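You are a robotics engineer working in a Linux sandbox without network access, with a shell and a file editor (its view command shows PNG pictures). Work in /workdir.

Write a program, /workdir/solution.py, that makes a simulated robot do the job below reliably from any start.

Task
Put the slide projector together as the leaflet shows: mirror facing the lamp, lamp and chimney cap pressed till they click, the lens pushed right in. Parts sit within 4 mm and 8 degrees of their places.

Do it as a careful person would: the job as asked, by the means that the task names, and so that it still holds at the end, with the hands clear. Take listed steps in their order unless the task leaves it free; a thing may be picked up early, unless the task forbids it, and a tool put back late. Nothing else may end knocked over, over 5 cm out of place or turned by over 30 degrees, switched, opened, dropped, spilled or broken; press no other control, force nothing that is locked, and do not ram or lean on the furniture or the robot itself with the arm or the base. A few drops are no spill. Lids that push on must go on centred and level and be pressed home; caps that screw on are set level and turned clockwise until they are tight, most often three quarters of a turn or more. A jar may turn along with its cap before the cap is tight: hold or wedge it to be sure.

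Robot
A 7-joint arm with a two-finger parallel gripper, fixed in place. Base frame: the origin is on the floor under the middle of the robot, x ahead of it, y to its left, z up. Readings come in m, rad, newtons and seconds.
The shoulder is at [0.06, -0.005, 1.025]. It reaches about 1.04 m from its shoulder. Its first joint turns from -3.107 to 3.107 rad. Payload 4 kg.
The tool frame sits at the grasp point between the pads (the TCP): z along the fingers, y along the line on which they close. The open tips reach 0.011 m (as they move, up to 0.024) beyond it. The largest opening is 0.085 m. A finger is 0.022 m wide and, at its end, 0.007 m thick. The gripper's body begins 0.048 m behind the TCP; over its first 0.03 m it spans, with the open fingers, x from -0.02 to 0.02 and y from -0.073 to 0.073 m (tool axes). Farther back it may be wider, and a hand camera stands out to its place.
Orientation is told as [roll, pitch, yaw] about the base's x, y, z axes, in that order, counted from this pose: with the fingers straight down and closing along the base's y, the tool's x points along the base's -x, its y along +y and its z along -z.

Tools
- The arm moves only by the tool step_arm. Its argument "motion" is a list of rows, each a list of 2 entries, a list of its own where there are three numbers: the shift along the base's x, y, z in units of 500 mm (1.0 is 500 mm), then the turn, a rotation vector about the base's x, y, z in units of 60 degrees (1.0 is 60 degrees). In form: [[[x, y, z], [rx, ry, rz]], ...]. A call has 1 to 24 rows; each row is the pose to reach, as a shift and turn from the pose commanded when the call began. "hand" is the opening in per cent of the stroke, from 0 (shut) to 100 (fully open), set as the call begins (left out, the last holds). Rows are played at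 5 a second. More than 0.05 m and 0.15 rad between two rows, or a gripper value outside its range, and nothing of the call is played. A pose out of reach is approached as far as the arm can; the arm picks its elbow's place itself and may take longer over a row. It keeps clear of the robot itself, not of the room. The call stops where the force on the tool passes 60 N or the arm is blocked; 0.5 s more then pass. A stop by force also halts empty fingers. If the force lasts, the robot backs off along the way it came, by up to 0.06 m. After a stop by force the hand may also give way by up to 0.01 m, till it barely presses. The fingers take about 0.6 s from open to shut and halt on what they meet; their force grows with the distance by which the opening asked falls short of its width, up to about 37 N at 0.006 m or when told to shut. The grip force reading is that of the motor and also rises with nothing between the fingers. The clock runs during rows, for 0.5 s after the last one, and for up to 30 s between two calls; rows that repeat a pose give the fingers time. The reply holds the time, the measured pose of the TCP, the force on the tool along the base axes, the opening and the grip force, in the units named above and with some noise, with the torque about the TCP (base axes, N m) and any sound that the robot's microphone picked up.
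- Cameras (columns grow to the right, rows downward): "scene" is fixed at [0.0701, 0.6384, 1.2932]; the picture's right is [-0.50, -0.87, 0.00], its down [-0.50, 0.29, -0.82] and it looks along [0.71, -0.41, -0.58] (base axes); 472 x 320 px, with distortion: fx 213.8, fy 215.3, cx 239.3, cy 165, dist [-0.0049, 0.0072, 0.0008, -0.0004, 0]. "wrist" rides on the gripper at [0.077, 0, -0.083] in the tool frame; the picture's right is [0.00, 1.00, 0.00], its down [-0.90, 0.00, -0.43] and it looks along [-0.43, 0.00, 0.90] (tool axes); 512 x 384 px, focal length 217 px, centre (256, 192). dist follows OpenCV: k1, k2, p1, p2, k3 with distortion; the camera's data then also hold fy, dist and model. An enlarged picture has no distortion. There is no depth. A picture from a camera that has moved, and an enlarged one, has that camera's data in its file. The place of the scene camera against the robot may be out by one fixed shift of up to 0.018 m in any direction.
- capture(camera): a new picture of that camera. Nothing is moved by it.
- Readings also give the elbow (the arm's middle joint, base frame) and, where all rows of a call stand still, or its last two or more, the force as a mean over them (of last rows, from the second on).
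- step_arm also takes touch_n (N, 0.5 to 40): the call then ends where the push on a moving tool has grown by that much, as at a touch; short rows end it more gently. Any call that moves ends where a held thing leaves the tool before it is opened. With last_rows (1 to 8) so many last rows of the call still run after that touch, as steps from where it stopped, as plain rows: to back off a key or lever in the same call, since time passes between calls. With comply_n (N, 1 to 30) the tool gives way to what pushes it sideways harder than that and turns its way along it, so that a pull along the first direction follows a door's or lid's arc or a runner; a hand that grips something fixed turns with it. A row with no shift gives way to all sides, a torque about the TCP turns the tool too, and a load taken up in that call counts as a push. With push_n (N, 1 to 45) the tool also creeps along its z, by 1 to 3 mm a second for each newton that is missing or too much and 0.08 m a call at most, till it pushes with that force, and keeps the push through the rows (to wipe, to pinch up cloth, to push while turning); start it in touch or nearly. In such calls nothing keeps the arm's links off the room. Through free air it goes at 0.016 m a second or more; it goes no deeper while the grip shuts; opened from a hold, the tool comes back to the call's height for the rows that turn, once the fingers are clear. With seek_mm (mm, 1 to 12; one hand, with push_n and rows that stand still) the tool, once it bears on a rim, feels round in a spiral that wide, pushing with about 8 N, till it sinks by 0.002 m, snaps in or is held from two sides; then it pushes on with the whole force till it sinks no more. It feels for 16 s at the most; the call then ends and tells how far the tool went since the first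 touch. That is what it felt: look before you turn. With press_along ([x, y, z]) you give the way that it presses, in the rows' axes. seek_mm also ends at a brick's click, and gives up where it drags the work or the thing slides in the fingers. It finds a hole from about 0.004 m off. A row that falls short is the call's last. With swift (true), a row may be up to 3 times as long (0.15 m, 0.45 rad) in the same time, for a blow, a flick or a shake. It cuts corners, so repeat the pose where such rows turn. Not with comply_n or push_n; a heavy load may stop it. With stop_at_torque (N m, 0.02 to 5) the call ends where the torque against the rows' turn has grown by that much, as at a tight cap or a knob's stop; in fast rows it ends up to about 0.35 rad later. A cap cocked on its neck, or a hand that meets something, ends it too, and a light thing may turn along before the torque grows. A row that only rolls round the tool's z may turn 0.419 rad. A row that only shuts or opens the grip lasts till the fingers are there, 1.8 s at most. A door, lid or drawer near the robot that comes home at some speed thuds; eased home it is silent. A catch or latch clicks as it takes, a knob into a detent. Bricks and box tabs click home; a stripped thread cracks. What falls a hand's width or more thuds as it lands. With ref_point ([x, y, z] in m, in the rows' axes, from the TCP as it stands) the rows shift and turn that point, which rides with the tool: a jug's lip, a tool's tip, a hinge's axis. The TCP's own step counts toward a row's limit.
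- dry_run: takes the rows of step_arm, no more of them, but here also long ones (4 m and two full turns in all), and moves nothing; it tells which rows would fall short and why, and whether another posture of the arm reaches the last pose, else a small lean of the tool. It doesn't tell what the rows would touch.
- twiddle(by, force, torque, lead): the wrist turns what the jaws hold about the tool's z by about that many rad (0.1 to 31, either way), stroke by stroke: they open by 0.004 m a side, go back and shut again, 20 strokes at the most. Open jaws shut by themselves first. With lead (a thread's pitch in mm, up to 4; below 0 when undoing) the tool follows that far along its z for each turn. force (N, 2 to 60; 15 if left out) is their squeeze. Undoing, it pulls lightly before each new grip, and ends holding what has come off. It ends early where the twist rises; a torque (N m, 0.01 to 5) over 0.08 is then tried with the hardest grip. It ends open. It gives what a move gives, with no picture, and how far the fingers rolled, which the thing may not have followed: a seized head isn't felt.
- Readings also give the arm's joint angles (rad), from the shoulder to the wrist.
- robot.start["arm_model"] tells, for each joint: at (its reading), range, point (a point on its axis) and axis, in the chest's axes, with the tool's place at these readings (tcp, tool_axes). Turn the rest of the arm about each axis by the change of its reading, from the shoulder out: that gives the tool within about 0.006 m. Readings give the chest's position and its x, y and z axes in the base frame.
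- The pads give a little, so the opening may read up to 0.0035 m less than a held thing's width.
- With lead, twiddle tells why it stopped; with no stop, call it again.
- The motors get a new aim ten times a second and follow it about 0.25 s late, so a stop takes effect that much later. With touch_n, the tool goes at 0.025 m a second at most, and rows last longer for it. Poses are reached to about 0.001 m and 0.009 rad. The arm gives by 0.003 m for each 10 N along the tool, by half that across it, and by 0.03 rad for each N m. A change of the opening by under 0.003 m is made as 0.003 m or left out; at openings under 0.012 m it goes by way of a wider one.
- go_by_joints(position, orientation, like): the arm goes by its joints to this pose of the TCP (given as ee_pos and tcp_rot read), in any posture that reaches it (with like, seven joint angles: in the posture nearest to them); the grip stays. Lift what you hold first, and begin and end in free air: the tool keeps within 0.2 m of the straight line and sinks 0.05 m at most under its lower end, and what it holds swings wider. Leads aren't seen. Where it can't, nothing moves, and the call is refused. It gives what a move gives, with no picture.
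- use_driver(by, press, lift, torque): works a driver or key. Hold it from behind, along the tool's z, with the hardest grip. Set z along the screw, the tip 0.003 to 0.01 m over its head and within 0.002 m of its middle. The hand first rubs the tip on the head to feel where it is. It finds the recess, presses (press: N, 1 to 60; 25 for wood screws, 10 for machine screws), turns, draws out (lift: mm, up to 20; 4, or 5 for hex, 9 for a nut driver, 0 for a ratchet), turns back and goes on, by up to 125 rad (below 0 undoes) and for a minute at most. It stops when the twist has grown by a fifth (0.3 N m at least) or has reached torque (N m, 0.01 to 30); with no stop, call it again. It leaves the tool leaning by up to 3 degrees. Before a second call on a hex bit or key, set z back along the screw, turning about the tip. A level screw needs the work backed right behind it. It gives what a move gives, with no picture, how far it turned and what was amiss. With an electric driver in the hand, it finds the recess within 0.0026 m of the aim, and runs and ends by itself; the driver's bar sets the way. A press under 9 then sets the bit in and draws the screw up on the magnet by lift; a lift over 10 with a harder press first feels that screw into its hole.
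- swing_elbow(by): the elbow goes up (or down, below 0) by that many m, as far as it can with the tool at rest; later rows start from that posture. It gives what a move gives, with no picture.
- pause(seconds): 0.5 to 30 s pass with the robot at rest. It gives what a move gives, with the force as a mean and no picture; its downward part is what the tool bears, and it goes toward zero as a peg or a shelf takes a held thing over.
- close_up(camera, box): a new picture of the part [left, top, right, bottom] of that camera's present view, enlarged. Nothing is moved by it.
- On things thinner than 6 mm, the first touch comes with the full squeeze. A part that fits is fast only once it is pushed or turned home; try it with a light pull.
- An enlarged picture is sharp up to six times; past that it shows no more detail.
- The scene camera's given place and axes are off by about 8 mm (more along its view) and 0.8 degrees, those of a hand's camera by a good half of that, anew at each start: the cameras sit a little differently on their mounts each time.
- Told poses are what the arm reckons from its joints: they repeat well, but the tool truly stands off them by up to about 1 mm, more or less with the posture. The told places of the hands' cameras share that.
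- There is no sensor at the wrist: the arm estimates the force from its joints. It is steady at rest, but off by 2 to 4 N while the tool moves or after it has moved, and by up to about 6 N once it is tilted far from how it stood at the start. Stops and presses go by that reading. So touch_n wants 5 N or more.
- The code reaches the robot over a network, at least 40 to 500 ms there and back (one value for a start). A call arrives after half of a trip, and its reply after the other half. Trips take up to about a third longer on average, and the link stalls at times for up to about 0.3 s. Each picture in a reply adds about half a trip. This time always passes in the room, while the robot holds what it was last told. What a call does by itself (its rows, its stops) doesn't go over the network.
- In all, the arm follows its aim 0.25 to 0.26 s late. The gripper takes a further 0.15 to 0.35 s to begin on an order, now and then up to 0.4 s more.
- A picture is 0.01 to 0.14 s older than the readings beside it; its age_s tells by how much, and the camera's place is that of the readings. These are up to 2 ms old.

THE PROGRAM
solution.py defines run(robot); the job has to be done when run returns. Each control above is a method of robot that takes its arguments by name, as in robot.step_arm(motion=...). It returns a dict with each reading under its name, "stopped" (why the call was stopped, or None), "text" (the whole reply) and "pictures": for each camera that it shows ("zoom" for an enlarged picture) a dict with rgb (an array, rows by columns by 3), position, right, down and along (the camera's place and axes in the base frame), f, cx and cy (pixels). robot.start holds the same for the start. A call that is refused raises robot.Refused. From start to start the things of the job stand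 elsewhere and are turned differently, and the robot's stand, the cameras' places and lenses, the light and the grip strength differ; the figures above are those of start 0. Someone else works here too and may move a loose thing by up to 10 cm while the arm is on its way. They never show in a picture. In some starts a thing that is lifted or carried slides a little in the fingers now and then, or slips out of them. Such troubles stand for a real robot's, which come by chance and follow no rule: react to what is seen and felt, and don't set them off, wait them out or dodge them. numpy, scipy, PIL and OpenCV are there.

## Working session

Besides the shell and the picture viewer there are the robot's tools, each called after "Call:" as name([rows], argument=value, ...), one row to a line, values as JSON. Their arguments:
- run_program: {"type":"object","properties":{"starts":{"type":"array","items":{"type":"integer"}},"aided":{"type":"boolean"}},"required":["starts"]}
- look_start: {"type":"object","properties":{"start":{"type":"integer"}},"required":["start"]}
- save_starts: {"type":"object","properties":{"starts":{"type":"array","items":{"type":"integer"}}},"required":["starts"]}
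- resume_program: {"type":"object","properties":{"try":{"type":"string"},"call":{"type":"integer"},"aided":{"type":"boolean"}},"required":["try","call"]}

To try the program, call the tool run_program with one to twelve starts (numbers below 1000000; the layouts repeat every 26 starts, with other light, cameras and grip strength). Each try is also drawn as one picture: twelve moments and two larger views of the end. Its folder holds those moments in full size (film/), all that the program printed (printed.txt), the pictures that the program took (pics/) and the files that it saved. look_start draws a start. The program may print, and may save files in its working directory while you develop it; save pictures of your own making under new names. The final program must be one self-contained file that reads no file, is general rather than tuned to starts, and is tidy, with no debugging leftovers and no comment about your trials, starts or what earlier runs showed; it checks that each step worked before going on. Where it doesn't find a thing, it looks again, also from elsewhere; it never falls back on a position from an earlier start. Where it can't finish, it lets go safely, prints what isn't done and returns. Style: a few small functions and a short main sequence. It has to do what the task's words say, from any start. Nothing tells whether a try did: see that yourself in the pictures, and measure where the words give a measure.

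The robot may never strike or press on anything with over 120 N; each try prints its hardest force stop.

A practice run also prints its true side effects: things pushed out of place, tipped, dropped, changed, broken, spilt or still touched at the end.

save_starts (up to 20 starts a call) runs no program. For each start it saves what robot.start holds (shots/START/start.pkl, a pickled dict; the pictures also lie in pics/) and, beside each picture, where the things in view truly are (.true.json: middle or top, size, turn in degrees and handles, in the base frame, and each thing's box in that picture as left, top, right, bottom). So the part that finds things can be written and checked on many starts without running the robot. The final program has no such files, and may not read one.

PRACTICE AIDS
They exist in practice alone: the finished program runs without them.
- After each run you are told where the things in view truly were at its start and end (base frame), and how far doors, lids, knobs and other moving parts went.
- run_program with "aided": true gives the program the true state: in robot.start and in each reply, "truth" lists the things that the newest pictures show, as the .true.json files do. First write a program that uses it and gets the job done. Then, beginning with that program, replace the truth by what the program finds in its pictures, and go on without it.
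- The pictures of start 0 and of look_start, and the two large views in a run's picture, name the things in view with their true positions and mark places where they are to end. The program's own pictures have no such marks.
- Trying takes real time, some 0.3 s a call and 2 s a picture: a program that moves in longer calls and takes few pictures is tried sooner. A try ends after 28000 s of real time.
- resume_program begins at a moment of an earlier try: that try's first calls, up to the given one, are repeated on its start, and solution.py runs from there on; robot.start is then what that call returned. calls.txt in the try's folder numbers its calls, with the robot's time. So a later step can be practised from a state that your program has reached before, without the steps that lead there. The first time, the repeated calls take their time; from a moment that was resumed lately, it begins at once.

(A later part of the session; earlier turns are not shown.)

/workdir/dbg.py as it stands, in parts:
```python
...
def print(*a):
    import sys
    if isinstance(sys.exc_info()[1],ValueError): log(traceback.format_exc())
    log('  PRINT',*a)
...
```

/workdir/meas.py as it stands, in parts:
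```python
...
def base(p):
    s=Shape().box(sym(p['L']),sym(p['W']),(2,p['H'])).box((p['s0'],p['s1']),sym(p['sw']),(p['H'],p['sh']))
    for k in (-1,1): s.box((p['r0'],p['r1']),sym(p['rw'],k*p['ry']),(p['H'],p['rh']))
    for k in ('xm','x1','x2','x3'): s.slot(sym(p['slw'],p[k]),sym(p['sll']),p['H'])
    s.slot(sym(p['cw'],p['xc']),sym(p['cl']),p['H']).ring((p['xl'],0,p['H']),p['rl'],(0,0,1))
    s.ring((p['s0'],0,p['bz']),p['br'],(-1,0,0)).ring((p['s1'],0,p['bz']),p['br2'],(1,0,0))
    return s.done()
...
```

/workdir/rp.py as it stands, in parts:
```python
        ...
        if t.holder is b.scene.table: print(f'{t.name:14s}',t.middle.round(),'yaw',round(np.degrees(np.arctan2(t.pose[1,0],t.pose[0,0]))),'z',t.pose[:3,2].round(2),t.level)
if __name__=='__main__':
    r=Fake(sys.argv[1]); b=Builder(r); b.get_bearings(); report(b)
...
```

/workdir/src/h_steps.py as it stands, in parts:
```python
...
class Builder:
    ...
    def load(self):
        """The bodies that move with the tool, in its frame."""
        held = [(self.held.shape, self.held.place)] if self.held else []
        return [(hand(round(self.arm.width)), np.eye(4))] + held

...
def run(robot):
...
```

View /workdir/runs/062_start222/film.png

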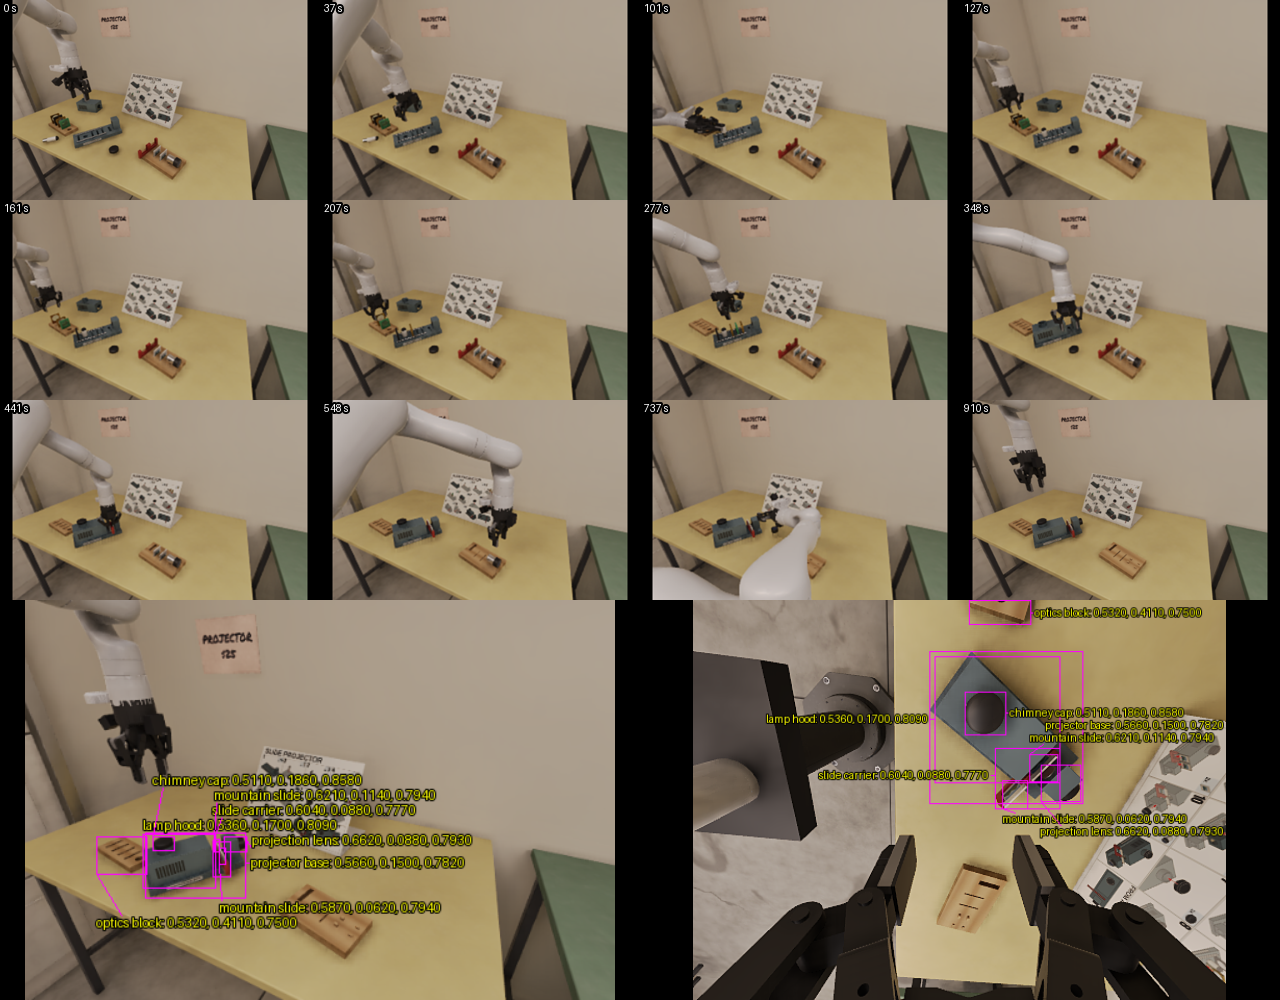

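```bash
cd /workdir && head -30 runs/062_start220/calls.txt | cut -c1-220; ls runs/062_start220/pics | head -20; ls runs/062_start220/pics | wc -l; grep -c -i "snap\|click\|heard" runs/062_start220/calls.txt; cat hf.py; cat runs/062_start220/pics/$(ls runs/062_start220/pics | grep json | tail -1)
```

```text
1 1.1 s step_arm
2 9.0 s go_by_joints
3 10.2 s step_arm
4 10.5 s capture
5 12.4 s step_arm
6 12.7 s capture
7 15.7 s step_arm
8 16.0 s capture
9 18.0 s step_arm
10 18.3 s capture
11 19.3 s close_up
12 31.9 s step_arm
13 32.2 s close_up
14 35.5 s step_arm
15 35.8 s close_up
16 39.1 s step_arm
17 39.5 s close_up
18 72.8 s step_arm
19 73.1 s capture
20 79.8 s step_arm
21 83.5 s step_arm
22 83.8 s close_up
23 87.2 s step_arm
24 88.8 s step_arm
25 90.7 s step_arm
26 94.9 s step_arm
27 98.5 s step_arm
28 98.9 s capture
29 105.0 s step_arm
30 105.4 s close_up
000_scene.json
000_scene.png
000_wrist.json
000_wrist.png
005_wrist.json
005_wrist.png
007_wrist.json
007_wrist.png
010_wrist.json
010_wrist.png
012_wrist.json
012_wrist.png
013_zoom.json
013_zoom.png
016_zoom.json
016_zoom.png
018_zoom.json
018_zoom.png
021_zoom.json
021_zoom.png
160
0
import cv2,numpy as np,glob,sys
ims=[]
for run in sys.argv[1:]:
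    calls=[l.split() for l in open(f'runs/{run}/calls.txt')]; pics=[f for f in sorted(glob.glob(f'runs/{run}/pics/*.png')) if '/000_' not in f]
    k=0; n=0; last=None
    for c in calls:
        if c[3] in('capture','close_up'): last=pics[k]; k+=1
        if c[3]=='go_by_joints' and last and n<2:
            n+=1; im=cv2.imread(last); cv2.putText(im,f'{run[-3:]} call {c[0]} {last.split("/")[-1]}',(4,18),0,0.6,(0,0,255),2); ims.append(cv2.resize(im,(448,336)))
cv2.imwrite('m1.png',np.vstack([np.hstack(ims[0::2]),np.hstack(ims[1::2])]))
{"position": [0.5473, 0.0494, 0.9988], "right": [0.9574, -0.2294, 0.1754], "down": [-0.2822, -0.8727, 0.3986], "along": [0.0616, -0.4311, -0.9002], "f": 216.7, "cx": 256.0, "cy": 192.0, "age_s": 0.092}
```

```bash
cd /workdir && cat src/d_arm.py src/b_models.py
```

```text
# ---------------------------------------------------------------- moving the arm

SHOULDER, UPPER_ARM, FOREARM, HAND = np.array([60, 0, 1025.0]), 420.8, 314.3, 309.5


def joints(T):
    """The elbow's and the three wrist angles for these tool poses, with the elbow up."""
    wrist = T[..., :3, 3] - HAND * T[..., :3, 2] - SHOULDER
    bend = (norm(wrist, axis=-1) ** 2 - UPPER_ARM ** 2 - FOREARM ** 2) / (2 * UPPER_ARM * FOREARM)
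    elbow = np.arccos(np.clip(bend, -1, 1))
    drop = np.arctan2(UPPER_ARM * np.sin(elbow), FOREARM + UPPER_ARM * np.cos(elbow))[..., None]
    side = unit(np.cross(Z, wrist))
    fore = np.cos(drop) * unit(wrist) + np.sin(drop) * np.cross(side, unit(wrist))
    M = np.stack([np.cross(side, fore), side, fore], -2) @ T[..., :3, :3]
    return (elbow, np.arctan2(M[..., 1, 2], M[..., 0, 2]), np.arccos(np.clip(M[..., 2, 2], -1, 1)),
            np.arctan2(M[..., 2, 1], M[..., 2, 0]))


def slack(T):
    """How far (rad) the arm stays from the limits of its reach; below 0 it is out of reach."""
    elbow, roll, pitch, spin = joints(T)
    return np.min([elbow - 0.3, 2.4 - elbow, 2.4 - abs(roll), pitch - 0.3, 1.95 - pitch, 3 - abs(spin)], 0)


def azimuth(point):
    """The direction from the shoulder to the point, in degrees."""
    return np.arctan2(point[1] - SHOULDER[1], point[0] - SHOULDER[0]) / DEG


def twist(A, B):
    """The angle between two poses, each as it is seen from the shoulder."""
    return norm(change(*(turned(Z, -azimuth(T[:3, 3])) @ T for T in (A, B)))[3:])


def facing(point, lean, yaw):
    """The tool at this point, leant away from the robot and turned about its z, in degrees."""
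    return pose(point) @ turned(Z, azimuth(point)) @ turned(Y, -lean) @ turned(Z, yaw) @ DOWN


def lean_and_yaw(T):
    """The tool's lean from straight down (a rotation vector), and its yaw before leaning."""
    axis = np.cross(-Z, T[:3, 2])
    lean = unit(axis) * np.arctan2(norm(axis), -T[2, 2])
    upright = pose(turn=-lean) @ T @ DOWN
    return lean, np.arctan2(upright[1, 0], upright[0, 0])


def glide(A, B, stride):
    """The poses that lead from A to B, turning the way round that the last joint allows."""
    (lean_a, yaw_a), (lean_b, yaw_b) = lean_and_yaw(A), lean_and_yaw(B)
    shift = B[:3, 3] - A[:3, 3]

    def poses(turn):
        count = max(norm(shift), 280 * (norm(lean_b - lean_a) + abs(turn))) / stride
        return np.array([pose(A[:3, 3] + t * shift, lean_a + t * (lean_b - lean_a))
                         @ pose(turn=(yaw_a + t * turn) * Z) @ DOWN
                         for t in np.linspace(0, 1, int(count) + 2)])

    turn = (yaw_b - yaw_a + np.pi) % (2 * np.pi) - np.pi
    spins = joints(poses(turn))[3]
    return poses(turn + spins[-1] - np.unwrap(spins)[-1])[1:]


def path(poses, stride):
    return np.concatenate([glide(A, B, stride) for A, B in zip(poses, poses[1:])])


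class Arm:
    """The robot, in mm and pose matrices."""

    def __init__(self, robot):
        self.robot, self.clicks = robot, 0
        self.note(robot.start)

    def note(self, reply, aim=None):
        """Notes a reply. The aim is kept where the tool stands on it as nearly as it can."""
        self.reply, self.width = reply, reply["grip_width"] * 1000
        self.clicks += "snap" in str(reply.get("heard"))
        turn = Rotation.from_euler("xyz", reply["tcp_rot"]).as_matrix()
        self.pose = pose(np.array(reply["ee_pos"]) * 1000, turn) @ DOWN
        limit = np.repeat([0.6, 0.005], 3)
        self.aim = self.pose if aim is None else nudge(self.pose, np.clip(change(self.pose, aim), -limit, limit))

    def play(self, poses, **options):
        """Plays one call's rows; tells whether it ran to its end."""
        rows = [change(self.aim, T) for T in poses]
        motion = [[list(row[:3] / 500), list(row[3:] / (60 * DEG))] for row in rows]
        self.note(self.robot.step_arm(motion=motion, **options), poses[-1])
        if "out of reach" in self.reply["text"]:
            raise Trouble("a pose was out of reach")
        return not self.reply["stopped"]

    def reach(self, *goals, stride=40, **options):
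        """Goes through the goals in straight lines; tells whether it got there unstopped."""
        rows = [*path([self.aim, *goals], stride), goals[-1]]
        return all(self.play(part, **options) for part in np.array_split(rows, (len(rows) + 19) // 20))

    def move(self, *goals, **options):
        if not self.reach(*goals, **options):
            raise Trouble(f"the arm stopped: {self.reply['stopped']}")

    def grip(self, opening):
        self.play([self.aim] * 2, hand=float(np.clip(opening / FULL_OPENING * 100, 0, 100)))

    def push(self, direction, force, rows=8, **options):
        self.play([self.aim] * rows, push_n=force, press_along=list(direction), **options)

    def press(self, direction, most, done):
        """Pushes harder and harder till done() or up to this force, and eases off again."""
        force = 0
        while force < most and not done():
            force = min(force + 10, most)
            self.push(direction, force)
        if force > 10:
            self.push(direction, 6, rows=5)

    def ease(self, axis):
        """Gives way to what pushes the tool across this axis."""
        across = np.cross(axis, np.cross(self.reply["contact_force"], axis))
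        if norm(across) > 5:
            self.push(-unit(across), 1)

    def swing_to(self, T):
        """Goes to a pose high over the table by the joints, into the posture with the elbow up."""
        elbow, roll, pitch, spin = map(float, joints(T))
        like = [azimuth(T[:3, 3] - HAND * T[:3, 2]) * DEG, 0.3, 0, elbow, roll, pitch, spin]
        orientation = Rotation.from_matrix((T @ DOWN)[:3, :3]).as_euler("xyz")
        self.note(self.robot.go_by_joints(position=list(T[:3, 3] / 1000), orientation=list(orientation), like=like))

    @property
    def bent_back(self):
        """Whether the wrist has bent through its straight position, which the planning does not expect."""
        return self.reply["joint angles"][5] < 0

    def raise_elbow(self):
        """Brings the elbow back up if it has sunk to one side."""
        side = unit(np.cross(Z, self.pose[:3, 3] - HAND * self.pose[:3, 2] - SHOULDER))
        if abs(side @ (np.array(self.reply["elbow"]) * 1000 - SHOULDER)) > 70:
            self.note(self.robot.swing_elbow(by=0.2), self.aim)


# ---------------------------------------------------------------- the kit and the gripper

TABLE = 740.0
DECK = 23.2  # the top of the projector's base


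def plate(colour, sides=(-1, 1)):
    """A frame with a round glass that shows on these sides."""
    return Shape(box(colour, span(7.7), span(49.3), (0, 70.3)),
                 rims=[bore((side * 3.85, 0, 45.9), 20.1, side * X) for side in sides])


MIRROR, CONDENSER, FILTER = plate(BLACK, [1]), plate(GOLD), plate(GREEN)
BASE = Shape(
    box(SLATE, span(250), span(103.8), (2, DECK)),
    box(SLATE, (85.4, 124.7), span(51.2), (DECK, 83)),
    *[box(STEEL, (-112, 39), span(5.7, y), (DECK, 29)) for y in (-33.7, 33.7)],
    rims=[*[slot(span(8.9, x), span(50.9), DECK) for x in (-100, -30, -2, 26)],
          slot(span(13.1, 66), span(51.2), DECK), bore((-66, 0, DECK), 11.3, Z),
          bore((85.4, 0, 53.3), 16.7, -X), bore((124.7, 0, 53.3), 16.9, X)])
HOOD = Shape(box(SLATE, span(158.3), span(79.7), (0, 69.3)),
             lathe(SLATE, (20.1, 69.3), (20.1, 89.4), x=-29.6),
             rims=[bore((-29.6, 0, 89.4), 17, Z), bore((79.2, 0, 29.8), 19.8, X)])
CARRIER = Shape(box(RED, span(11.9), span(50, 31), (0, 16)),
                box(RED, span(11.9), span(125.2), (16, 28.6)),
                *[box(RED, span(11.9), y, (28.6, 57.4)) for y in ((-62.6, -50.1), span(24), (50.1, 62.6))])
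LAMP = Shape(lathe(STEEL, (9.5, 0), (11, 1.5), (11, 20)),
             lathe(WHITE, (11.3, 20), (12.5, 23), (12.5, 60)),
             lathe(BLACK, (12.5, 60), (11.8, 65.5), (4.9, 71)))
CAP = Shape(lathe(BLACK, (16, 0), (16, 7.5)), lathe(BLACK, (23.9, 7.5), (23.9, 18.4), (16, 23)))
LENS = Shape(lathe(STEEL, (14.2, 0), (16, 2), (16, 38.2)), lathe(BLACK, (19.7, 38.2), (19.7, 57.3)))
SLIDE = Shape(box(WHITE, span(3), span(50.2), (0, 50)))
OPTICS_BLOCK = Shape(box(WOOD, span(199.2), span(79.7), (0, 19.6)), rims=[bore((77.8, 0, 19.6), 11.4, Z)])
SLIDE_BLOCK = Shape(box(WOOD, span(199.9), span(110.1), (0, 19.4)))
LEAFLET = Shape(placed(turned(Y, 26.5), box(WHITE, (0, 3), span(421), (0, 297))))
LEAFLET_ROOM = placed(turned(Y, 26.5), box(ANY, (-8, 12), span(450), (-5, 310)))

DOWN = pose(turn=np.diag([-1.0, 1.0, -1.0]))  # the tool with its fingers straight down
FULL_OPENING = 85.3


def tip_depth(opening):
    """How far the fingertips reach beyond the TCP."""
    return np.sqrt(57.5 ** 2 - (opening / 2 - 5.7) ** 2) - 33


def pad_marks():
    """The pale sides of the two open pads, by which the camera finds its place on the hand."""
    tip, half = tip_depth(FULL_OPENING), FULL_OPENING / 2
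    sides = [box(ANY, (10.9, 11), (k * (half + 1.45), k * (half + 6.6)), (tip - 36.9, tip - 3)) for k in (-1, 1)]
    return Shape(*sides, rims=[line((-10.8, y, tip - 36), (-10.8, y, tip - 3), X, X) for y in (-half, half)])


@lru_cache(maxsize=None)
def gripper(opening):
    """The fingers and the palm, in the tool frame."""
    tip, half = tip_depth(opening), opening / 2
    fingers = [(11, 0, 7, 0, 37.5), (11, 7, 13, 7, 38), (13.5, 2, 20, 38, 45), (13.5, 2, 33, 45, 60)]
    solids = [box(BLACK, span(2 * x), (side * (half + y0), side * (half + y1)), (tip - z0, tip - z1))
              for x, y0, y1, z0, z1 in fingers for side in (-1, 1)]
    splay = np.arcsin((half - 5.7) / 57.5)
    bars = [(12.7, -78, splay, box(BLACK, span(39), span(14), (0, 64))),
            (half + 26, tip - 50, splay - 0.58, box(BLACK, span(27), span(13), (0, -45)))]
    links = [placed(pose((0, side * y, z), -side * angle * X), bar) for y, z, angle, bar in bars for side in (-1, 1)]
    return Shape(*solids, *links, box(BLACK, span(39), span(150), (-48, -90)))


@lru_cache(maxsize=None)
def hand(opening):
    """The gripper, and the wrist and the camera with room to spare, in the tool frame."""
    return Shape(*gripper(opening).solids,
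                 lathe(BLACK, (53, -370), (51, -125), (46, -84)),
                 box(BLACK, (-62, -37), span(44), (-72, -140)),
                 box(BLACK, (40, 75), span(30), (-100, -135)),
                 box(BLACK, (40, 96), span(100), (-128, -200)),
                 placed(pose((77, 0, -83)) @ turned(Y, -25.5), box(BLACK, span(40), span(40), (3, -44))))
```

```bash
cd /workdir && cat > hid.py <<'EOF'
# crops of the open base just before the hood goes on: python3 hid.py RUN start:x,y,yaw ...
import cv2,numpy as np,glob,sys,json
def crops(run,base):
    pics=[f for f in sorted(glob.glob(f'runs/{run}/pics/*.png')) if '/000_' not in f][8:]
    b=np.array([*base[:2],0.763]); good=[]
    for i,f in enumerate(pics):
        j=json.load(open(f[:-3]+'json')); d=b-np.array(j['position'])
        # tool axis of the wrist camera: look_round aims it at the base
        z=0.90*np.array(j['along'])-0.43*np.array(j['down']); x=-0.43*np.array(j['along'])-0.90*np.array(j['down'])
        tcp=np.array(j['position'])-0.077*x+0.083*z; e=b-tcp
        good.append('wrist' in f and np.linalg.norm(e-(e@z)*z)<0.075 and 0.12<e@z<0.3)
    i=next(i for i in range(len(pics)-2) if all(good[i:i+3]))
    out=[]
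    for f in pics[i:i+3]:
        j=json.load(open(f[:-3]+'json')); a=np.radians(base[2]); c=b+[-0.04*np.cos(a),-0.04*np.sin(a),0.02]; d=c-np.array(j['position'])
        u=j['cx']+j['f']*(d@j['right'])/(d@j['along']); v=j['cy']+j['f']*(d@j['down'])/(d@j['along'])
        im=cv2.getRectSubPix(cv2.imread(f),(150,130),(float(u),float(v))); im=cv2.resize(im,(300,260),interpolation=cv2.INTER_CUBIC)
        cv2.putText(im,f'{run[-3:]} {f.split("/")[-1][:3]}',(4,16),0,0.5,(0,0,255),2); out.append(im)
    return np.hstack(out)
if __name__=='__main__':
    rows=[crops(f'{sys.argv[1]}_start{a.split(":")[0]}',[float(v) for v in a.split(':')[1].split(',')]) for a in sys.argv[2:]]
    cv2.imwrite('m1.png',np.vstack([np.hstack(rows[i:i+2]) for i in range(0,len(rows),2)]))
EOF
python3 hid.py 062 220:.57,-.029,-56 221:.584,.061,-92 222:.566,.15,-33 223:.485,-.002,-87 224:.608,.042,31 225:.668,.073,-13 226:.623,.085,128 227:.674,.064,-61 228:.509,-.006,73 229:.616,.111,127
```

```text
(no output)
```

View /workdir/m1.png

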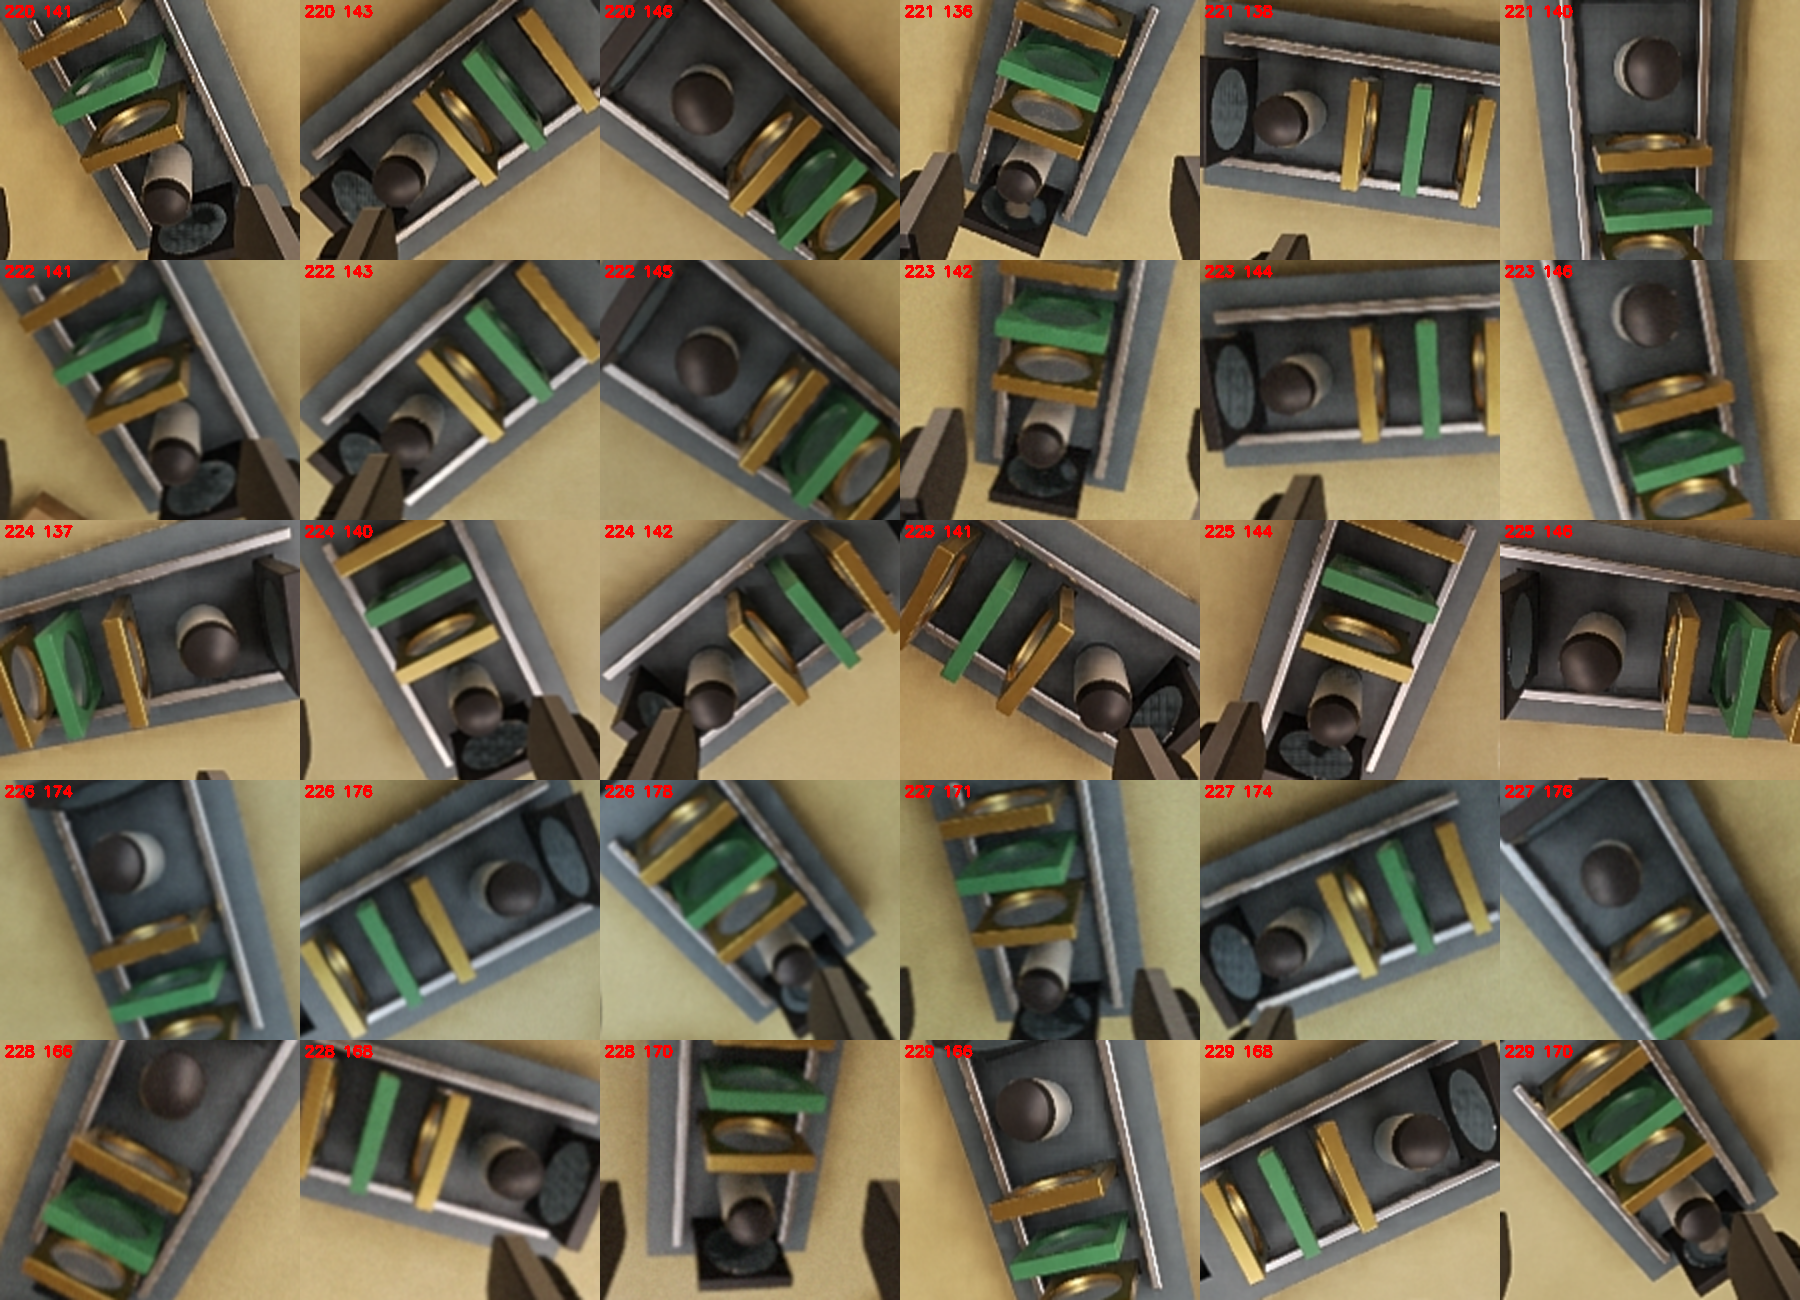

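Call:
run_program(starts=[230,231,232,233,234,235,236,237,243,244])

```text
start 230: the program ran to its end; ended at 773 s after 333 calls; force stops 0; side effects: none; picture: runs/063_start230/film.png
truly, at the start (base frame, m): projector base middle [0.705, 0.034, 0.782], turned 12.0 degrees; lamp mirror middle [0.652, 0.371, 0.779], turned -69.0 degrees; condenser lens middle [0.639, 0.406, 0.779], turned -69.0 degrees; heat filter middle [0.679, 0.3, 0.779], turned -69.0 degrees; condenser lens middle [0.666, 0.335, 0.779], turned -69.0 degrees; lamp hood middle [0.843, 0.287, 0.785], turned -134.0 degrees; slide carrier middle [0.647, -0.19, 0.773], turned -81.0 degrees; mountain slide middle [0.665, -0.233, 0.769], turned -81.0 degrees; mountain slide middle [0.67, -0.271, 0.769], turned -81.0 degrees; projection lens middle [0.679, -0.327, 0.781], turned -81.0 degrees; projector lamp middle [0.712, 0.146, 0.753], turned -103.0 degrees; chimney cap middle [0.793, -0.163, 0.751], turned 170.0 degrees
truly, at the end (base frame, m): projector base middle [0.665, 0.03, 0.782], turned 13.0 degrees; lamp hood middle [0.63, 0.021, 0.809], turned 13.0 degrees; slide carrier middle [0.736, 0.014, 0.777], turned 13.0 degrees; mountain slide middle [0.729, 0.044, 0.794], turned 13.0 degrees; mountain slide middle [0.742, -0.016, 0.794], turned 13.0 degrees; projection lens middle [0.777, 0.055, 0.793], turned 13.0 degrees; chimney cap middle [0.601, 0.015, 0.858], turned 87.0 degrees
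The projector is put together.

start 231: the program ran to its end; ended at 817 s after 319 calls; force stops 0; side effects: none; picture: runs/063_start231/film.png
truly, at the start (base frame, m): projector base middle [0.793, 0.04, 0.782], turned 161.0 degrees; lamp mirror middle [0.665, 0.285, 0.779], turned -90.0 degrees; condenser lens middle [0.666, 0.323, 0.779], turned -90.0 degrees; heat filter middle [0.665, 0.209, 0.779], turned -90.0 degrees; condenser lens middle [0.665, 0.247, 0.779], turned -90.0 degrees; lamp hood middle [0.736, 0.449, 0.785], turned 140.0 degrees; slide carrier middle [0.727, -0.267, 0.773], turned -125.0 degrees; mountain slide middle [0.71, -0.31, 0.769], turned -125.0 degrees; mountain slide middle [0.688, -0.341, 0.769], turned -125.0 degrees; projection lens middle [0.655, -0.388, 0.781], turned -125.0 degrees; projector lamp middle [0.569, 0.238, 0.752], turned -91.0 degrees; chimney cap middle [0.749, -0.171, 0.751], turned 13.0 degrees; slide block middle [0.693, -0.334, 0.754], turned -125.0 degrees
truly, at the end (base frame, m): projector base middle [0.773, 0.041, 0.782], turned 162.0 degrees; condenser lens middle [0.749, 0.049, 0.783], turned 162.0 degrees; lamp hood middle [0.808, 0.03, 0.809], turned 162.0 degrees; slide carrier middle [0.719, 0.091, 0.777], turned 162.0 degrees; mountain slide middle [0.71, 0.061, 0.794], turned 162.0 degrees; mountain slide middle [0.729, 0.12, 0.794], turned 162.0 degrees; projection lens middle [0.664, 0.076, 0.793], turned 162.0 degrees; chimney cap middle [0.836, 0.021, 0.858], turned 122.0 degrees; optics block middle [0.665, 0.251, 0.75], turned -90.0 degrees
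Trouble: the lamp is not where it was
The projector is put together.

start 232: the program ran to its end; ended at 874 s after 342 calls; force stops 0; side effects: none; picture: runs/063_start232/film.png
truly, at the start (base frame, m): projector base middle [0.591, 0.023, 0.782], turned 27.0 degrees; lamp mirror middle [0.479, 0.342, 0.779], turned -89.0 degrees; condenser lens middle [0.478, 0.38, 0.779], turned -89.0 degrees; heat filter middle [0.481, 0.266, 0.779], turned -89.0 degrees; condenser lens middle [0.48, 0.304, 0.779], turned -89.0 degrees; lamp hood middle [0.77, 0.28, 0.785], turned 173.0 degrees; slide carrier middle [0.622, -0.189, 0.773], turned -115.0 degrees; mountain slide middle [0.613, -0.235, 0.769], turned -115.0 degrees; mountain slide middle [0.597, -0.269, 0.769], turned -115.0 degrees; projection lens middle [0.573, -0.321, 0.781], turned -115.0 degrees; projector lamp middle [0.631, 0.244, 0.753], turned 102.0 degrees; chimney cap middle [0.814, -0.197, 0.751], turned 6.0 degrees; slide block middle [0.6, -0.261, 0.754], turned -115.0 degrees
truly, at the end (base frame, m): projector base middle [0.591, 0.023, 0.782], turned 27.0 degrees; heat filter middle [0.59, 0.022, 0.784], turned 27.0 degrees; condenser lens middle [0.614, 0.035, 0.783], turned 27.0 degrees; lamp hood middle [0.559, 0.007, 0.809], turned 27.0 degrees; slide carrier middle [0.665, 0.025, 0.777], turned 27.0 degrees; mountain slide middle [0.651, 0.052, 0.794], turned 27.0 degrees; mountain slide middle [0.679, -0.004, 0.794], turned -153.0 degrees; projection lens middle [0.693, 0.074, 0.793], turned 27.0 degrees; chimney cap middle [0.533, -0.007, 0.858], turned -43.0 degrees; slide block middle [0.603, -0.241, 0.754], turned -102.0 degrees; optics block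 middle [0.48, 0.308, 0.75], turned -89.0 degrees
Trouble: the slide block is not where it was
Trouble: the arm stopped: stopped in row 1: the held thing left the tool; the commanded pose is now the measured one
The projector is put together.

start 233: the program ran to its end; ended at 857 s after 340 calls; force stops 0; side effects: none; picture: runs/063_start233/film.png
truly, at the start (base frame, m): projector base middle [0.653, -0.045, 0.782], turned -80.0 degrees; lamp mirror middle [0.631, 0.279, 0.779], turned -75.0 degrees; condenser lens middle [0.621, 0.316, 0.779], turned -75.0 degrees; heat filter middle [0.65, 0.206, 0.779], turned -75.0 degrees; condenser lens middle [0.64, 0.242, 0.779], turned -75.0 degrees; lamp hood middle [0.775, 0.291, 0.785], turned 92.0 degrees; slide carrier middle [0.654, -0.271, 0.773], turned -121.0 degrees; mountain slide middle [0.64, -0.316, 0.769], turned -121.0 degrees; mountain slide middle [0.62, -0.348, 0.769], turned -121.0 degrees; projection lens middle [0.591, -0.398, 0.781], turned -121.0 degrees; projector lamp middle [0.528, 0.184, 0.753], turned 139.0 degrees; chimney cap middle [0.793, -0.237, 0.751], turned -6.0 degrees; optics block middle [0.639, 0.246, 0.75], turned -75.0 degrees
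truly, at the end (base frame, m): projector base middle [0.653, -0.045, 0.782], turned -80.0 degrees; lamp hood middle [0.647, -0.01, 0.809], turned -80.0 degrees; slide carrier middle [0.634, -0.115, 0.777], turned -80.0 degrees; mountain slide middle [0.664, -0.11, 0.794], turned -80.0 degrees; mountain slide middle [0.603, -0.12, 0.794], turned -80.0 degrees; projection lens middle [0.673, -0.157, 0.793], turned -80.0 degrees; chimney cap middle [0.642, 0.019, 0.858], turned -162.0 degrees; optics block middle [0.639, 0.246, 0.75], turned -75.0 degrees
Trouble: the arm stopped: stopped in row 4: the held thing left the tool; the commanded pose is now the measured one
Trouble: the first slide is not between the fingers
The projector is put together.

start 234: the program ran to its end; ended at 662 s after 263 calls; force stops 0; side effects: none; picture: runs/063_start234/film.png
truly, at the start (base frame, m): projector base middle [0.645, 0.064, 0.782], turned -18.0 degrees; lamp mirror middle [0.624, 0.392, 0.779], turned -90.0 degrees; condenser lens middle [0.624, 0.43, 0.779], turned -90.0 degrees; heat filter middle [0.624, 0.316, 0.779], turned -90.0 degrees; condenser lens middle [0.624, 0.354, 0.779], turned -90.0 degrees; lamp hood middle [0.824, 0.419, 0.785], turned -66.0 degrees; slide carrier middle [0.633, -0.1, 0.773], turned -112.0 degrees; mountain slide middle [0.625, -0.147, 0.769], turned -112.0 degrees; mountain slide middle [0.611, -0.182, 0.769], turned -112.0 degrees; projection lens middle [0.589, -0.235, 0.781], turned -112.0 degrees; projector lamp middle [0.506, 0.29, 0.753], turned 167.0 degrees; chimney cap middle [0.776, -0.181, 0.751], turned 47.0 degrees; optics block middle [0.624, 0.358, 0.75], turned -90.0 degrees
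truly, at the end (base frame, m): projector base middle [0.645, 0.063, 0.782], turned -17.0 degrees; lamp hood middle [0.609, 0.074, 0.809], turned -17.0 degrees; slide carrier middle [0.699, 0.014, 0.777], turned -17.0 degrees; mountain slide middle [0.708, 0.044, 0.794], turned -17.0 degrees; mountain slide middle [0.689, -0.016, 0.794], turned -17.0 degrees; projection lens middle [0.755, 0.029, 0.793], turned -17.0 degrees; chimney cap middle [0.581, 0.082, 0.858], turned -118.0 degrees; slide block middle [0.614, -0.174, 0.754], turned -112.0 degrees
The projector is put together.

start 235: the program ran to its end; ended at 681 s after 272 calls; force stops 0; side effects: none; picture: runs/063_start235/film.png
truly, at the start (base frame, m): projector base middle [0.676, 0.098, 0.782], turned 21.0 degrees; lamp mirror middle [0.496, 0.372, 0.779], turned -88.0 degrees; condenser lens middle [0.494, 0.41, 0.779], turned -88.0 degrees; heat filter middle [0.498, 0.296, 0.779], turned -88.0 degrees; condenser lens middle [0.497, 0.334, 0.779], turned -88.0 degrees; lamp hood middle [0.837, 0.453, 0.785], turned -104.0 degrees; slide carrier middle [0.612, -0.06, 0.773], turned -68.0 degrees; mountain slide middle [0.639, -0.098, 0.769], turned -68.0 degrees; mountain slide middle [0.653, -0.133, 0.769], turned -68.0 degrees; projection lens middle [0.674, -0.187, 0.781], turned -68.0 degrees; projector lamp middle [0.64, 0.228, 0.752], turned 83.0 degrees; chimney cap middle [0.814, -0.126, 0.751], turned 76.0 degrees; optics block middle [0.497, 0.338, 0.75], turned -88.0 degrees
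truly, at the end (base frame, m): projector base middle [0.676, 0.098, 0.782], turned 21.0 degrees; lamp hood middle [0.642, 0.084, 0.809], turned 21.0 degrees; slide carrier middle [0.749, 0.092, 0.777], turned 21.0 degrees; mountain slide middle [0.738, 0.12, 0.794], turned 21.0 degrees; mountain slide middle [0.76, 0.063, 0.794], turned 21.0 degrees; projection lens middle [0.782, 0.139, 0.793], turned 21.0 degrees; chimney cap middle [0.615, 0.074, 0.858], turned -4.0 degrees; slide block middle [0.65, -0.126, 0.754], turned -68.0 degrees; optics block middle [0.497, 0.338, 0.75], turned -88.0 degrees
The projector is put together.

start 236: the program ran to its end; ended at 563 s after 254 calls; force stops 0; side effects: none; picture: runs/063_start236/film.png
truly, at the start (base frame, m): projector base middle [0.68, 0.089, 0.782], turned 26.0 degrees; lamp mirror middle [0.54, 0.372, 0.779], turned -90.0 degrees; condenser lens middle [0.54, 0.41, 0.779], turned -90.0 degrees; heat filter middle [0.54, 0.296, 0.779], turned -90.0 degrees; condenser lens middle [0.54, 0.334, 0.779], turned -90.0 degrees; lamp hood middle [0.749, 0.468, 0.785], turned 93.0 degrees; slide carrier middle [0.599, -0.152, 0.773], turned -54.0 degrees; mountain slide middle [0.635, -0.182, 0.769], turned -54.0 degrees; mountain slide middle [0.658, -0.213, 0.769], turned -54.0 degrees; projection lens middle [0.692, -0.259, 0.781], turned -54.0 degrees; projector lamp middle [0.759, 0.279, 0.753], turned 167.0 degrees; chimney cap middle [0.895, -0.138, 0.751], turned 85.0 degrees; slide block middle [0.653, -0.206, 0.754], turned -54.0 degrees; optics block middle [0.54, 0.338, 0.75], turned -90.0 degrees
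truly, at the end (base frame, m): projector base middle [0.68, 0.089, 0.782], turned 26.0 degrees; lamp hood middle [0.647, 0.072, 0.809], turned 26.0 degrees; slide carrier middle [0.753, 0.09, 0.777], turned 26.0 degrees; mountain slide middle [0.739, 0.118, 0.794], turned 26.0 degrees; mountain slide middle [0.766, 0.062, 0.794], turned 26.0 degrees; projection lens middle [0.782, 0.139, 0.793], turned 26.0 degrees; chimney cap middle [0.62, 0.059, 0.858], turned -46.0 degrees; optics block middle [0.54, 0.338, 0.75], turned -90.0 degrees; slide block middle [0.652, -0.206, 0.754], turned -54.0 degrees
The projector is put together.

start 237: the program ran to its end; ended at 555 s after 255 calls; force stops 0; side effects: none; picture: runs/063_start237/film.png
truly, at the start (base frame, m): projector base middle [0.623, -0.015, 0.782], turned 171.0 degrees; lamp mirror middle [0.526, 0.35, 0.779], turned -111.0 degrees; condenser lens middle [0.54, 0.386, 0.779], turned -111.0 degrees; heat filter middle [0.498, 0.279, 0.779], turned -111.0 degrees; condenser lens middle [0.512, 0.315, 0.779], turned -111.0 degrees; lamp hood middle [0.764, 0.2, 0.785], turned -97.0 degrees; slide carrier middle [0.576, -0.171, 0.773], turned -105.0 degrees; mountain slide middle [0.575, -0.217, 0.769], turned -105.0 degrees; mountain slide middle [0.565, -0.254, 0.769], turned -105.0 degrees; projection lens middle [0.549, -0.309, 0.781], turned -105.0 degrees; projector lamp middle [0.584, 0.161, 0.753], turned -46.0 degrees; chimney cap middle [0.702, -0.259, 0.751], turned -30.0 degrees; slide block middle [0.567, -0.246, 0.754], turned -105.0 degrees
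truly, at the end (base frame, m): projector base middle [0.623, -0.015, 0.782], turned 171.0 degrees; lamp hood middle [0.66, -0.021, 0.809], turned 171.0 degrees; slide carrier middle [0.563, 0.025, 0.777], turned 171.0 degrees; mountain slide middle [0.558, -0.005, 0.794], turned 171.0 degrees; mountain slide middle [0.568, 0.055, 0.794], turned 171.0 degrees; projection lens middle [0.51, 0.003, 0.793], turned 171.0 degrees; chimney cap middle [0.689, -0.026, 0.858], turned -24.0 degrees; slide block middle [0.567, -0.247, 0.754], turned -105.0 degrees
The projector is put together.

start 243: the program ran to its end; ended at 788 s after 329 calls; force stops 0; side effects: none; picture: runs/063_start243/film.png
truly, at the start (base frame, m): projector base middle [0.685, 0.089, 0.782], turned -166.0 degrees; lamp mirror middle [0.639, 0.383, 0.779], turned -113.0 degrees; condenser lens middle [0.654, 0.418, 0.779], turned -113.0 degrees; heat filter middle [0.609, 0.313, 0.779], turned -113.0 degrees; condenser lens middle [0.624, 0.348, 0.779], turned -113.0 degrees; lamp hood middle [0.828, 0.483, 0.785], turned -149.0 degrees; slide carrier middle [0.593, -0.118, 0.773], turned -78.0 degrees; mountain slide middle [0.613, -0.16, 0.769], turned -78.0 degrees; mountain slide middle [0.621, -0.197, 0.769], turned -78.0 degrees; projection lens middle [0.633, -0.254, 0.781], turned -78.0 degrees; projector lamp middle [0.51, 0.41, 0.752], turned 175.0 degrees; chimney cap middle [0.793, -0.038, 0.751], turned 103.0 degrees; slide block middle [0.619, -0.189, 0.754], turned -78.0 degrees
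truly, at the end (base frame, m): projector base middle [0.685, 0.089, 0.782], turned -166.0 degrees; condenser lens middle [0.66, 0.082, 0.783], turned -166.0 degrees; lamp hood middle [0.721, 0.097, 0.809], turned -166.0 degrees; slide carrier middle [0.614, 0.104, 0.777], turned -167.0 degrees; mountain slide middle [0.621, 0.074, 0.794], turned -167.0 degrees; mountain slide middle [0.607, 0.135, 0.794], turned -167.0 degrees; projection lens middle [0.574, 0.062, 0.793], turned -166.0 degrees; chimney cap middle [0.75, 0.104, 0.858], turned 72.0 degrees; slide block middle [0.619, -0.188, 0.754], turned -78.0 degrees
Trouble: the arm stopped: stopped in row 5: the held thing left the tool; the commanded pose is now the measured one
Trouble: the arm stopped: stopped in row 5: the held thing left the tool; the commanded pose is now the measured one
The projector is put together.

start 244: the program ran to its end; ended at 615 s after 277 calls; force stops 0; side effects: none; picture: runs/063_start244/film.png
truly, at the start (base frame, m): projector base middle [0.529, 0.168, 0.782], turned -107.0 degrees; lamp mirror middle [0.564, 0.51, 0.779], turned -89.0 degrees; condenser lens middle [0.563, 0.548, 0.779], turned -89.0 degrees; heat filter middle [0.565, 0.434, 0.779], turned -89.0 degrees; condenser lens middle [0.565, 0.472, 0.779], turned -89.0 degrees; lamp hood middle [0.804, 0.48, 0.785], turned -4.0 degrees; slide carrier middle [0.619, -0.066, 0.773], turned -54.0 degrees; mountain slide middle [0.655, -0.096, 0.769], turned -54.0 degrees; mountain slide middle [0.677, -0.126, 0.769], turned -54.0 degrees; projection lens middle [0.711, -0.173, 0.781], turned -54.0 degrees; projector lamp middle [0.497, 0.372, 0.753], turned -14.0 degrees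; chimney cap middle [0.687, 0.132, 0.751], turned 100.0 degrees; optics block middle [0.565, 0.476, 0.75], turned -89.0 degrees
truly, at the end (base frame, m): projector base middle [0.529, 0.168, 0.782], turned -107.0 degrees; lamp hood middle [0.54, 0.203, 0.809], turned -107.0 degrees; slide carrier middle [0.479, 0.114, 0.777], turned -107.0 degrees; mountain slide middle [0.509, 0.105, 0.794], turned -107.0 degrees; mountain slide middle [0.45, 0.124, 0.794], turned -107.0 degrees; projection lens middle [0.496, 0.059, 0.793], turned -107.0 degrees; chimney cap middle [0.549, 0.231, 0.858], turned -52.0 degrees
Trouble: the lamp is not where it was
The projector is put together.
```

```bash
cd /workdir && cmp solution.py final_v3.py && cmp solution.py runs/063_start244/solution.py && echo same_file && cat > chk2.py <<'EOF'
import numpy as np
E = {
230:((.665,.03,13),dict(hood=(.63,.021,.809,13),carrier=(.736,.014,.777,13),s1=(.729,.044,.794,13),s2=(.742,-.016,.794,13),lens=(.777,.055,.793,13),cap=(.601,.015,.858,None))),
231:((.773,.041,162),dict(hood=(.808,.03,.809,162),carrier=(.719,.091,.777,162),s1=(.71,.061,.794,162),s2=(.729,.12,.794,162),lens=(.664,.076,.793,162),cap=(.836,.021,.858,None))),
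232:((.591,.023,27),dict(hood=(.559,.007,.809,27),carrier=(.665,.025,.777,27),s1=(.651,.052,.794,27),s2=(.679,-.004,.794,-153),lens=(.693,.074,.793,27),cap=(.533,-.007,.858,None))),
233:((.653,-.045,-80),dict(hood=(.647,-.01,.809,-80),carrier=(.634,-.115,.777,-80),s1=(.664,-.11,.794,-80),s2=(.603,-.12,.794,-80),lens=(.673,-.157,.793,-80),cap=(.642,.019,.858,None))),
234:((.645,.063,-17),dict(hood=(.609,.074,.809,-17),carrier=(.699,.014,.777,-17),s1=(.708,.044,.794,-17),s2=(.689,-.016,.794,-17),lens=(.755,.029,.793,-17),cap=(.581,.082,.858,None))),
235:((.676,.098,21),dict(hood=(.642,.084,.809,21),carrier=(.749,.092,.777,21),s1=(.738,.12,.794,21),s2=(.76,.063,.794,21),lens=(.782,.139,.793,21),cap=(.615,.074,.858,None))),
236:((.68,.089,26),dict(hood=(.647,.072,.809,26),carrier=(.753,.09,.777,26),s1=(.739,.118,.794,26),s2=(.766,.062,.794,26),lens=(.782,.139,.793,26),cap=(.62,.059,.858,None))),
237:((.623,-.015,171),dict(hood=(.66,-.021,.809,171),carrier=(.563,.025,.777,171),s1=(.558,-.005,.794,171),s2=(.568,.055,.794,171),lens=(.51,.003,.793,171),cap=(.689,-.026,.858,None))),
243:((.685,.089,-166),dict(hood=(.721,.097,.809,-166),carrier=(.614,.104,.777,-167),s1=(.621,.074,.794,-167),s2=(.607,.135,.794,-167),lens=(.574,.062,.793,-166),cap=(.75,.104,.858,None))),
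244:((.529,.168,-107),dict(hood=(.54,.203,.809,-107),carrier=(.479,.114,.777,-107),s1=(.509,.105,.794,-107),s2=(.45,.124,.794,-107),lens=(.496,.059,.793,-107),cap=(.549,.231,.858,None))),
}
W=dict(hood=(-36.5,0,809),carrier=(66,-31,777),s1=(66,0,794),s2=(66,-62,794),lens=(113.8,0,793),cap=(-66.1,0,858))
for s,((x,y,a),P) in E.items():
    c,n=np.cos(np.radians(a)),np.sin(np.radians(a)); out=[]
    for k,(px,py,pz,pa) in P.items():
        d=np.array([c*(px-x)+n*(py-y),-n*(px-x)+c*(py-y),pz])*1000-W[k]
        out.append(f"{k} {np.linalg.norm(d):.1f}mm"+("" if pa is None else f"/{pa-a}°"))
    print(s,*out,sep='  ')
EOF
python3 chk2.py; python3 hid.py 063 230:.685,.03,13 231:.773,.041,162 232:.591,.023,27 233:.653,-.045,-80 234:.645,.063,-17 235:.676,.098,21 236:.68,.089,26 237:.623,-.015,171 243:.685,.089,-166 244:.529,.168,-107
```

```text
same_file
230  hood 1.0mm/0°  carrier 0.7mm/0°  s1 0.9mm/0°  s2 1.3mm/0°  lens 1.3mm/0°  cap 0.4mm
231  hood 0.4mm/0°  carrier 0.8mm/0°  s1 0.5mm/0°  s2 0.5mm/0°  lens 0.8mm/0°  cap 0.4mm
232  hood 0.8mm/0°  carrier 1.2mm/0°  s1 1.5mm/0°  s2 2.0mm/-180°  lens 0.9mm/0°  cap 0.9mm
233  hood 1.0mm/0°  carrier 0.4mm/0°  s1 0.5mm/0°  s2 0.9mm/0°  lens 0.2mm/0°  cap 1.2mm
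234  hood 1.1mm/0°  carrier 0.1mm/0°  s1 0.3mm/0°  s2 1.1mm/0°  lens 1.4mm/0°  cap 0.9mm
235  hood 0.9mm/0°  carrier 0.8mm/0°  s1 1.7mm/0°  s2 0.8mm/0°  lens 0.3mm/0°  cap 0.8mm
236  hood 1.0mm/0°  carrier 0.1mm/0°  s1 0.3mm/0°  s2 0.5mm/0°  lens 0.3mm/0°  cap 1.2mm
237  hood 1.0mm/0°  carrier 1.0mm/0°  s1 0.4mm/0°  s2 1.6mm/0°  lens 0.6mm/0°  cap 1.0mm
243  hood 1.0mm/0°  carrier 1.0mm/-1°  s1 1.0mm/-1°  s2 2.1mm/-1°  lens 0.8mm/0°  cap 1.3mm
244  hood 0.3mm/0°  carrier 1.1mm/0°  s1 0.7mm/0°  s2 1.1mm/0°  lens 0.3mm/0°  cap 0.7mm
```

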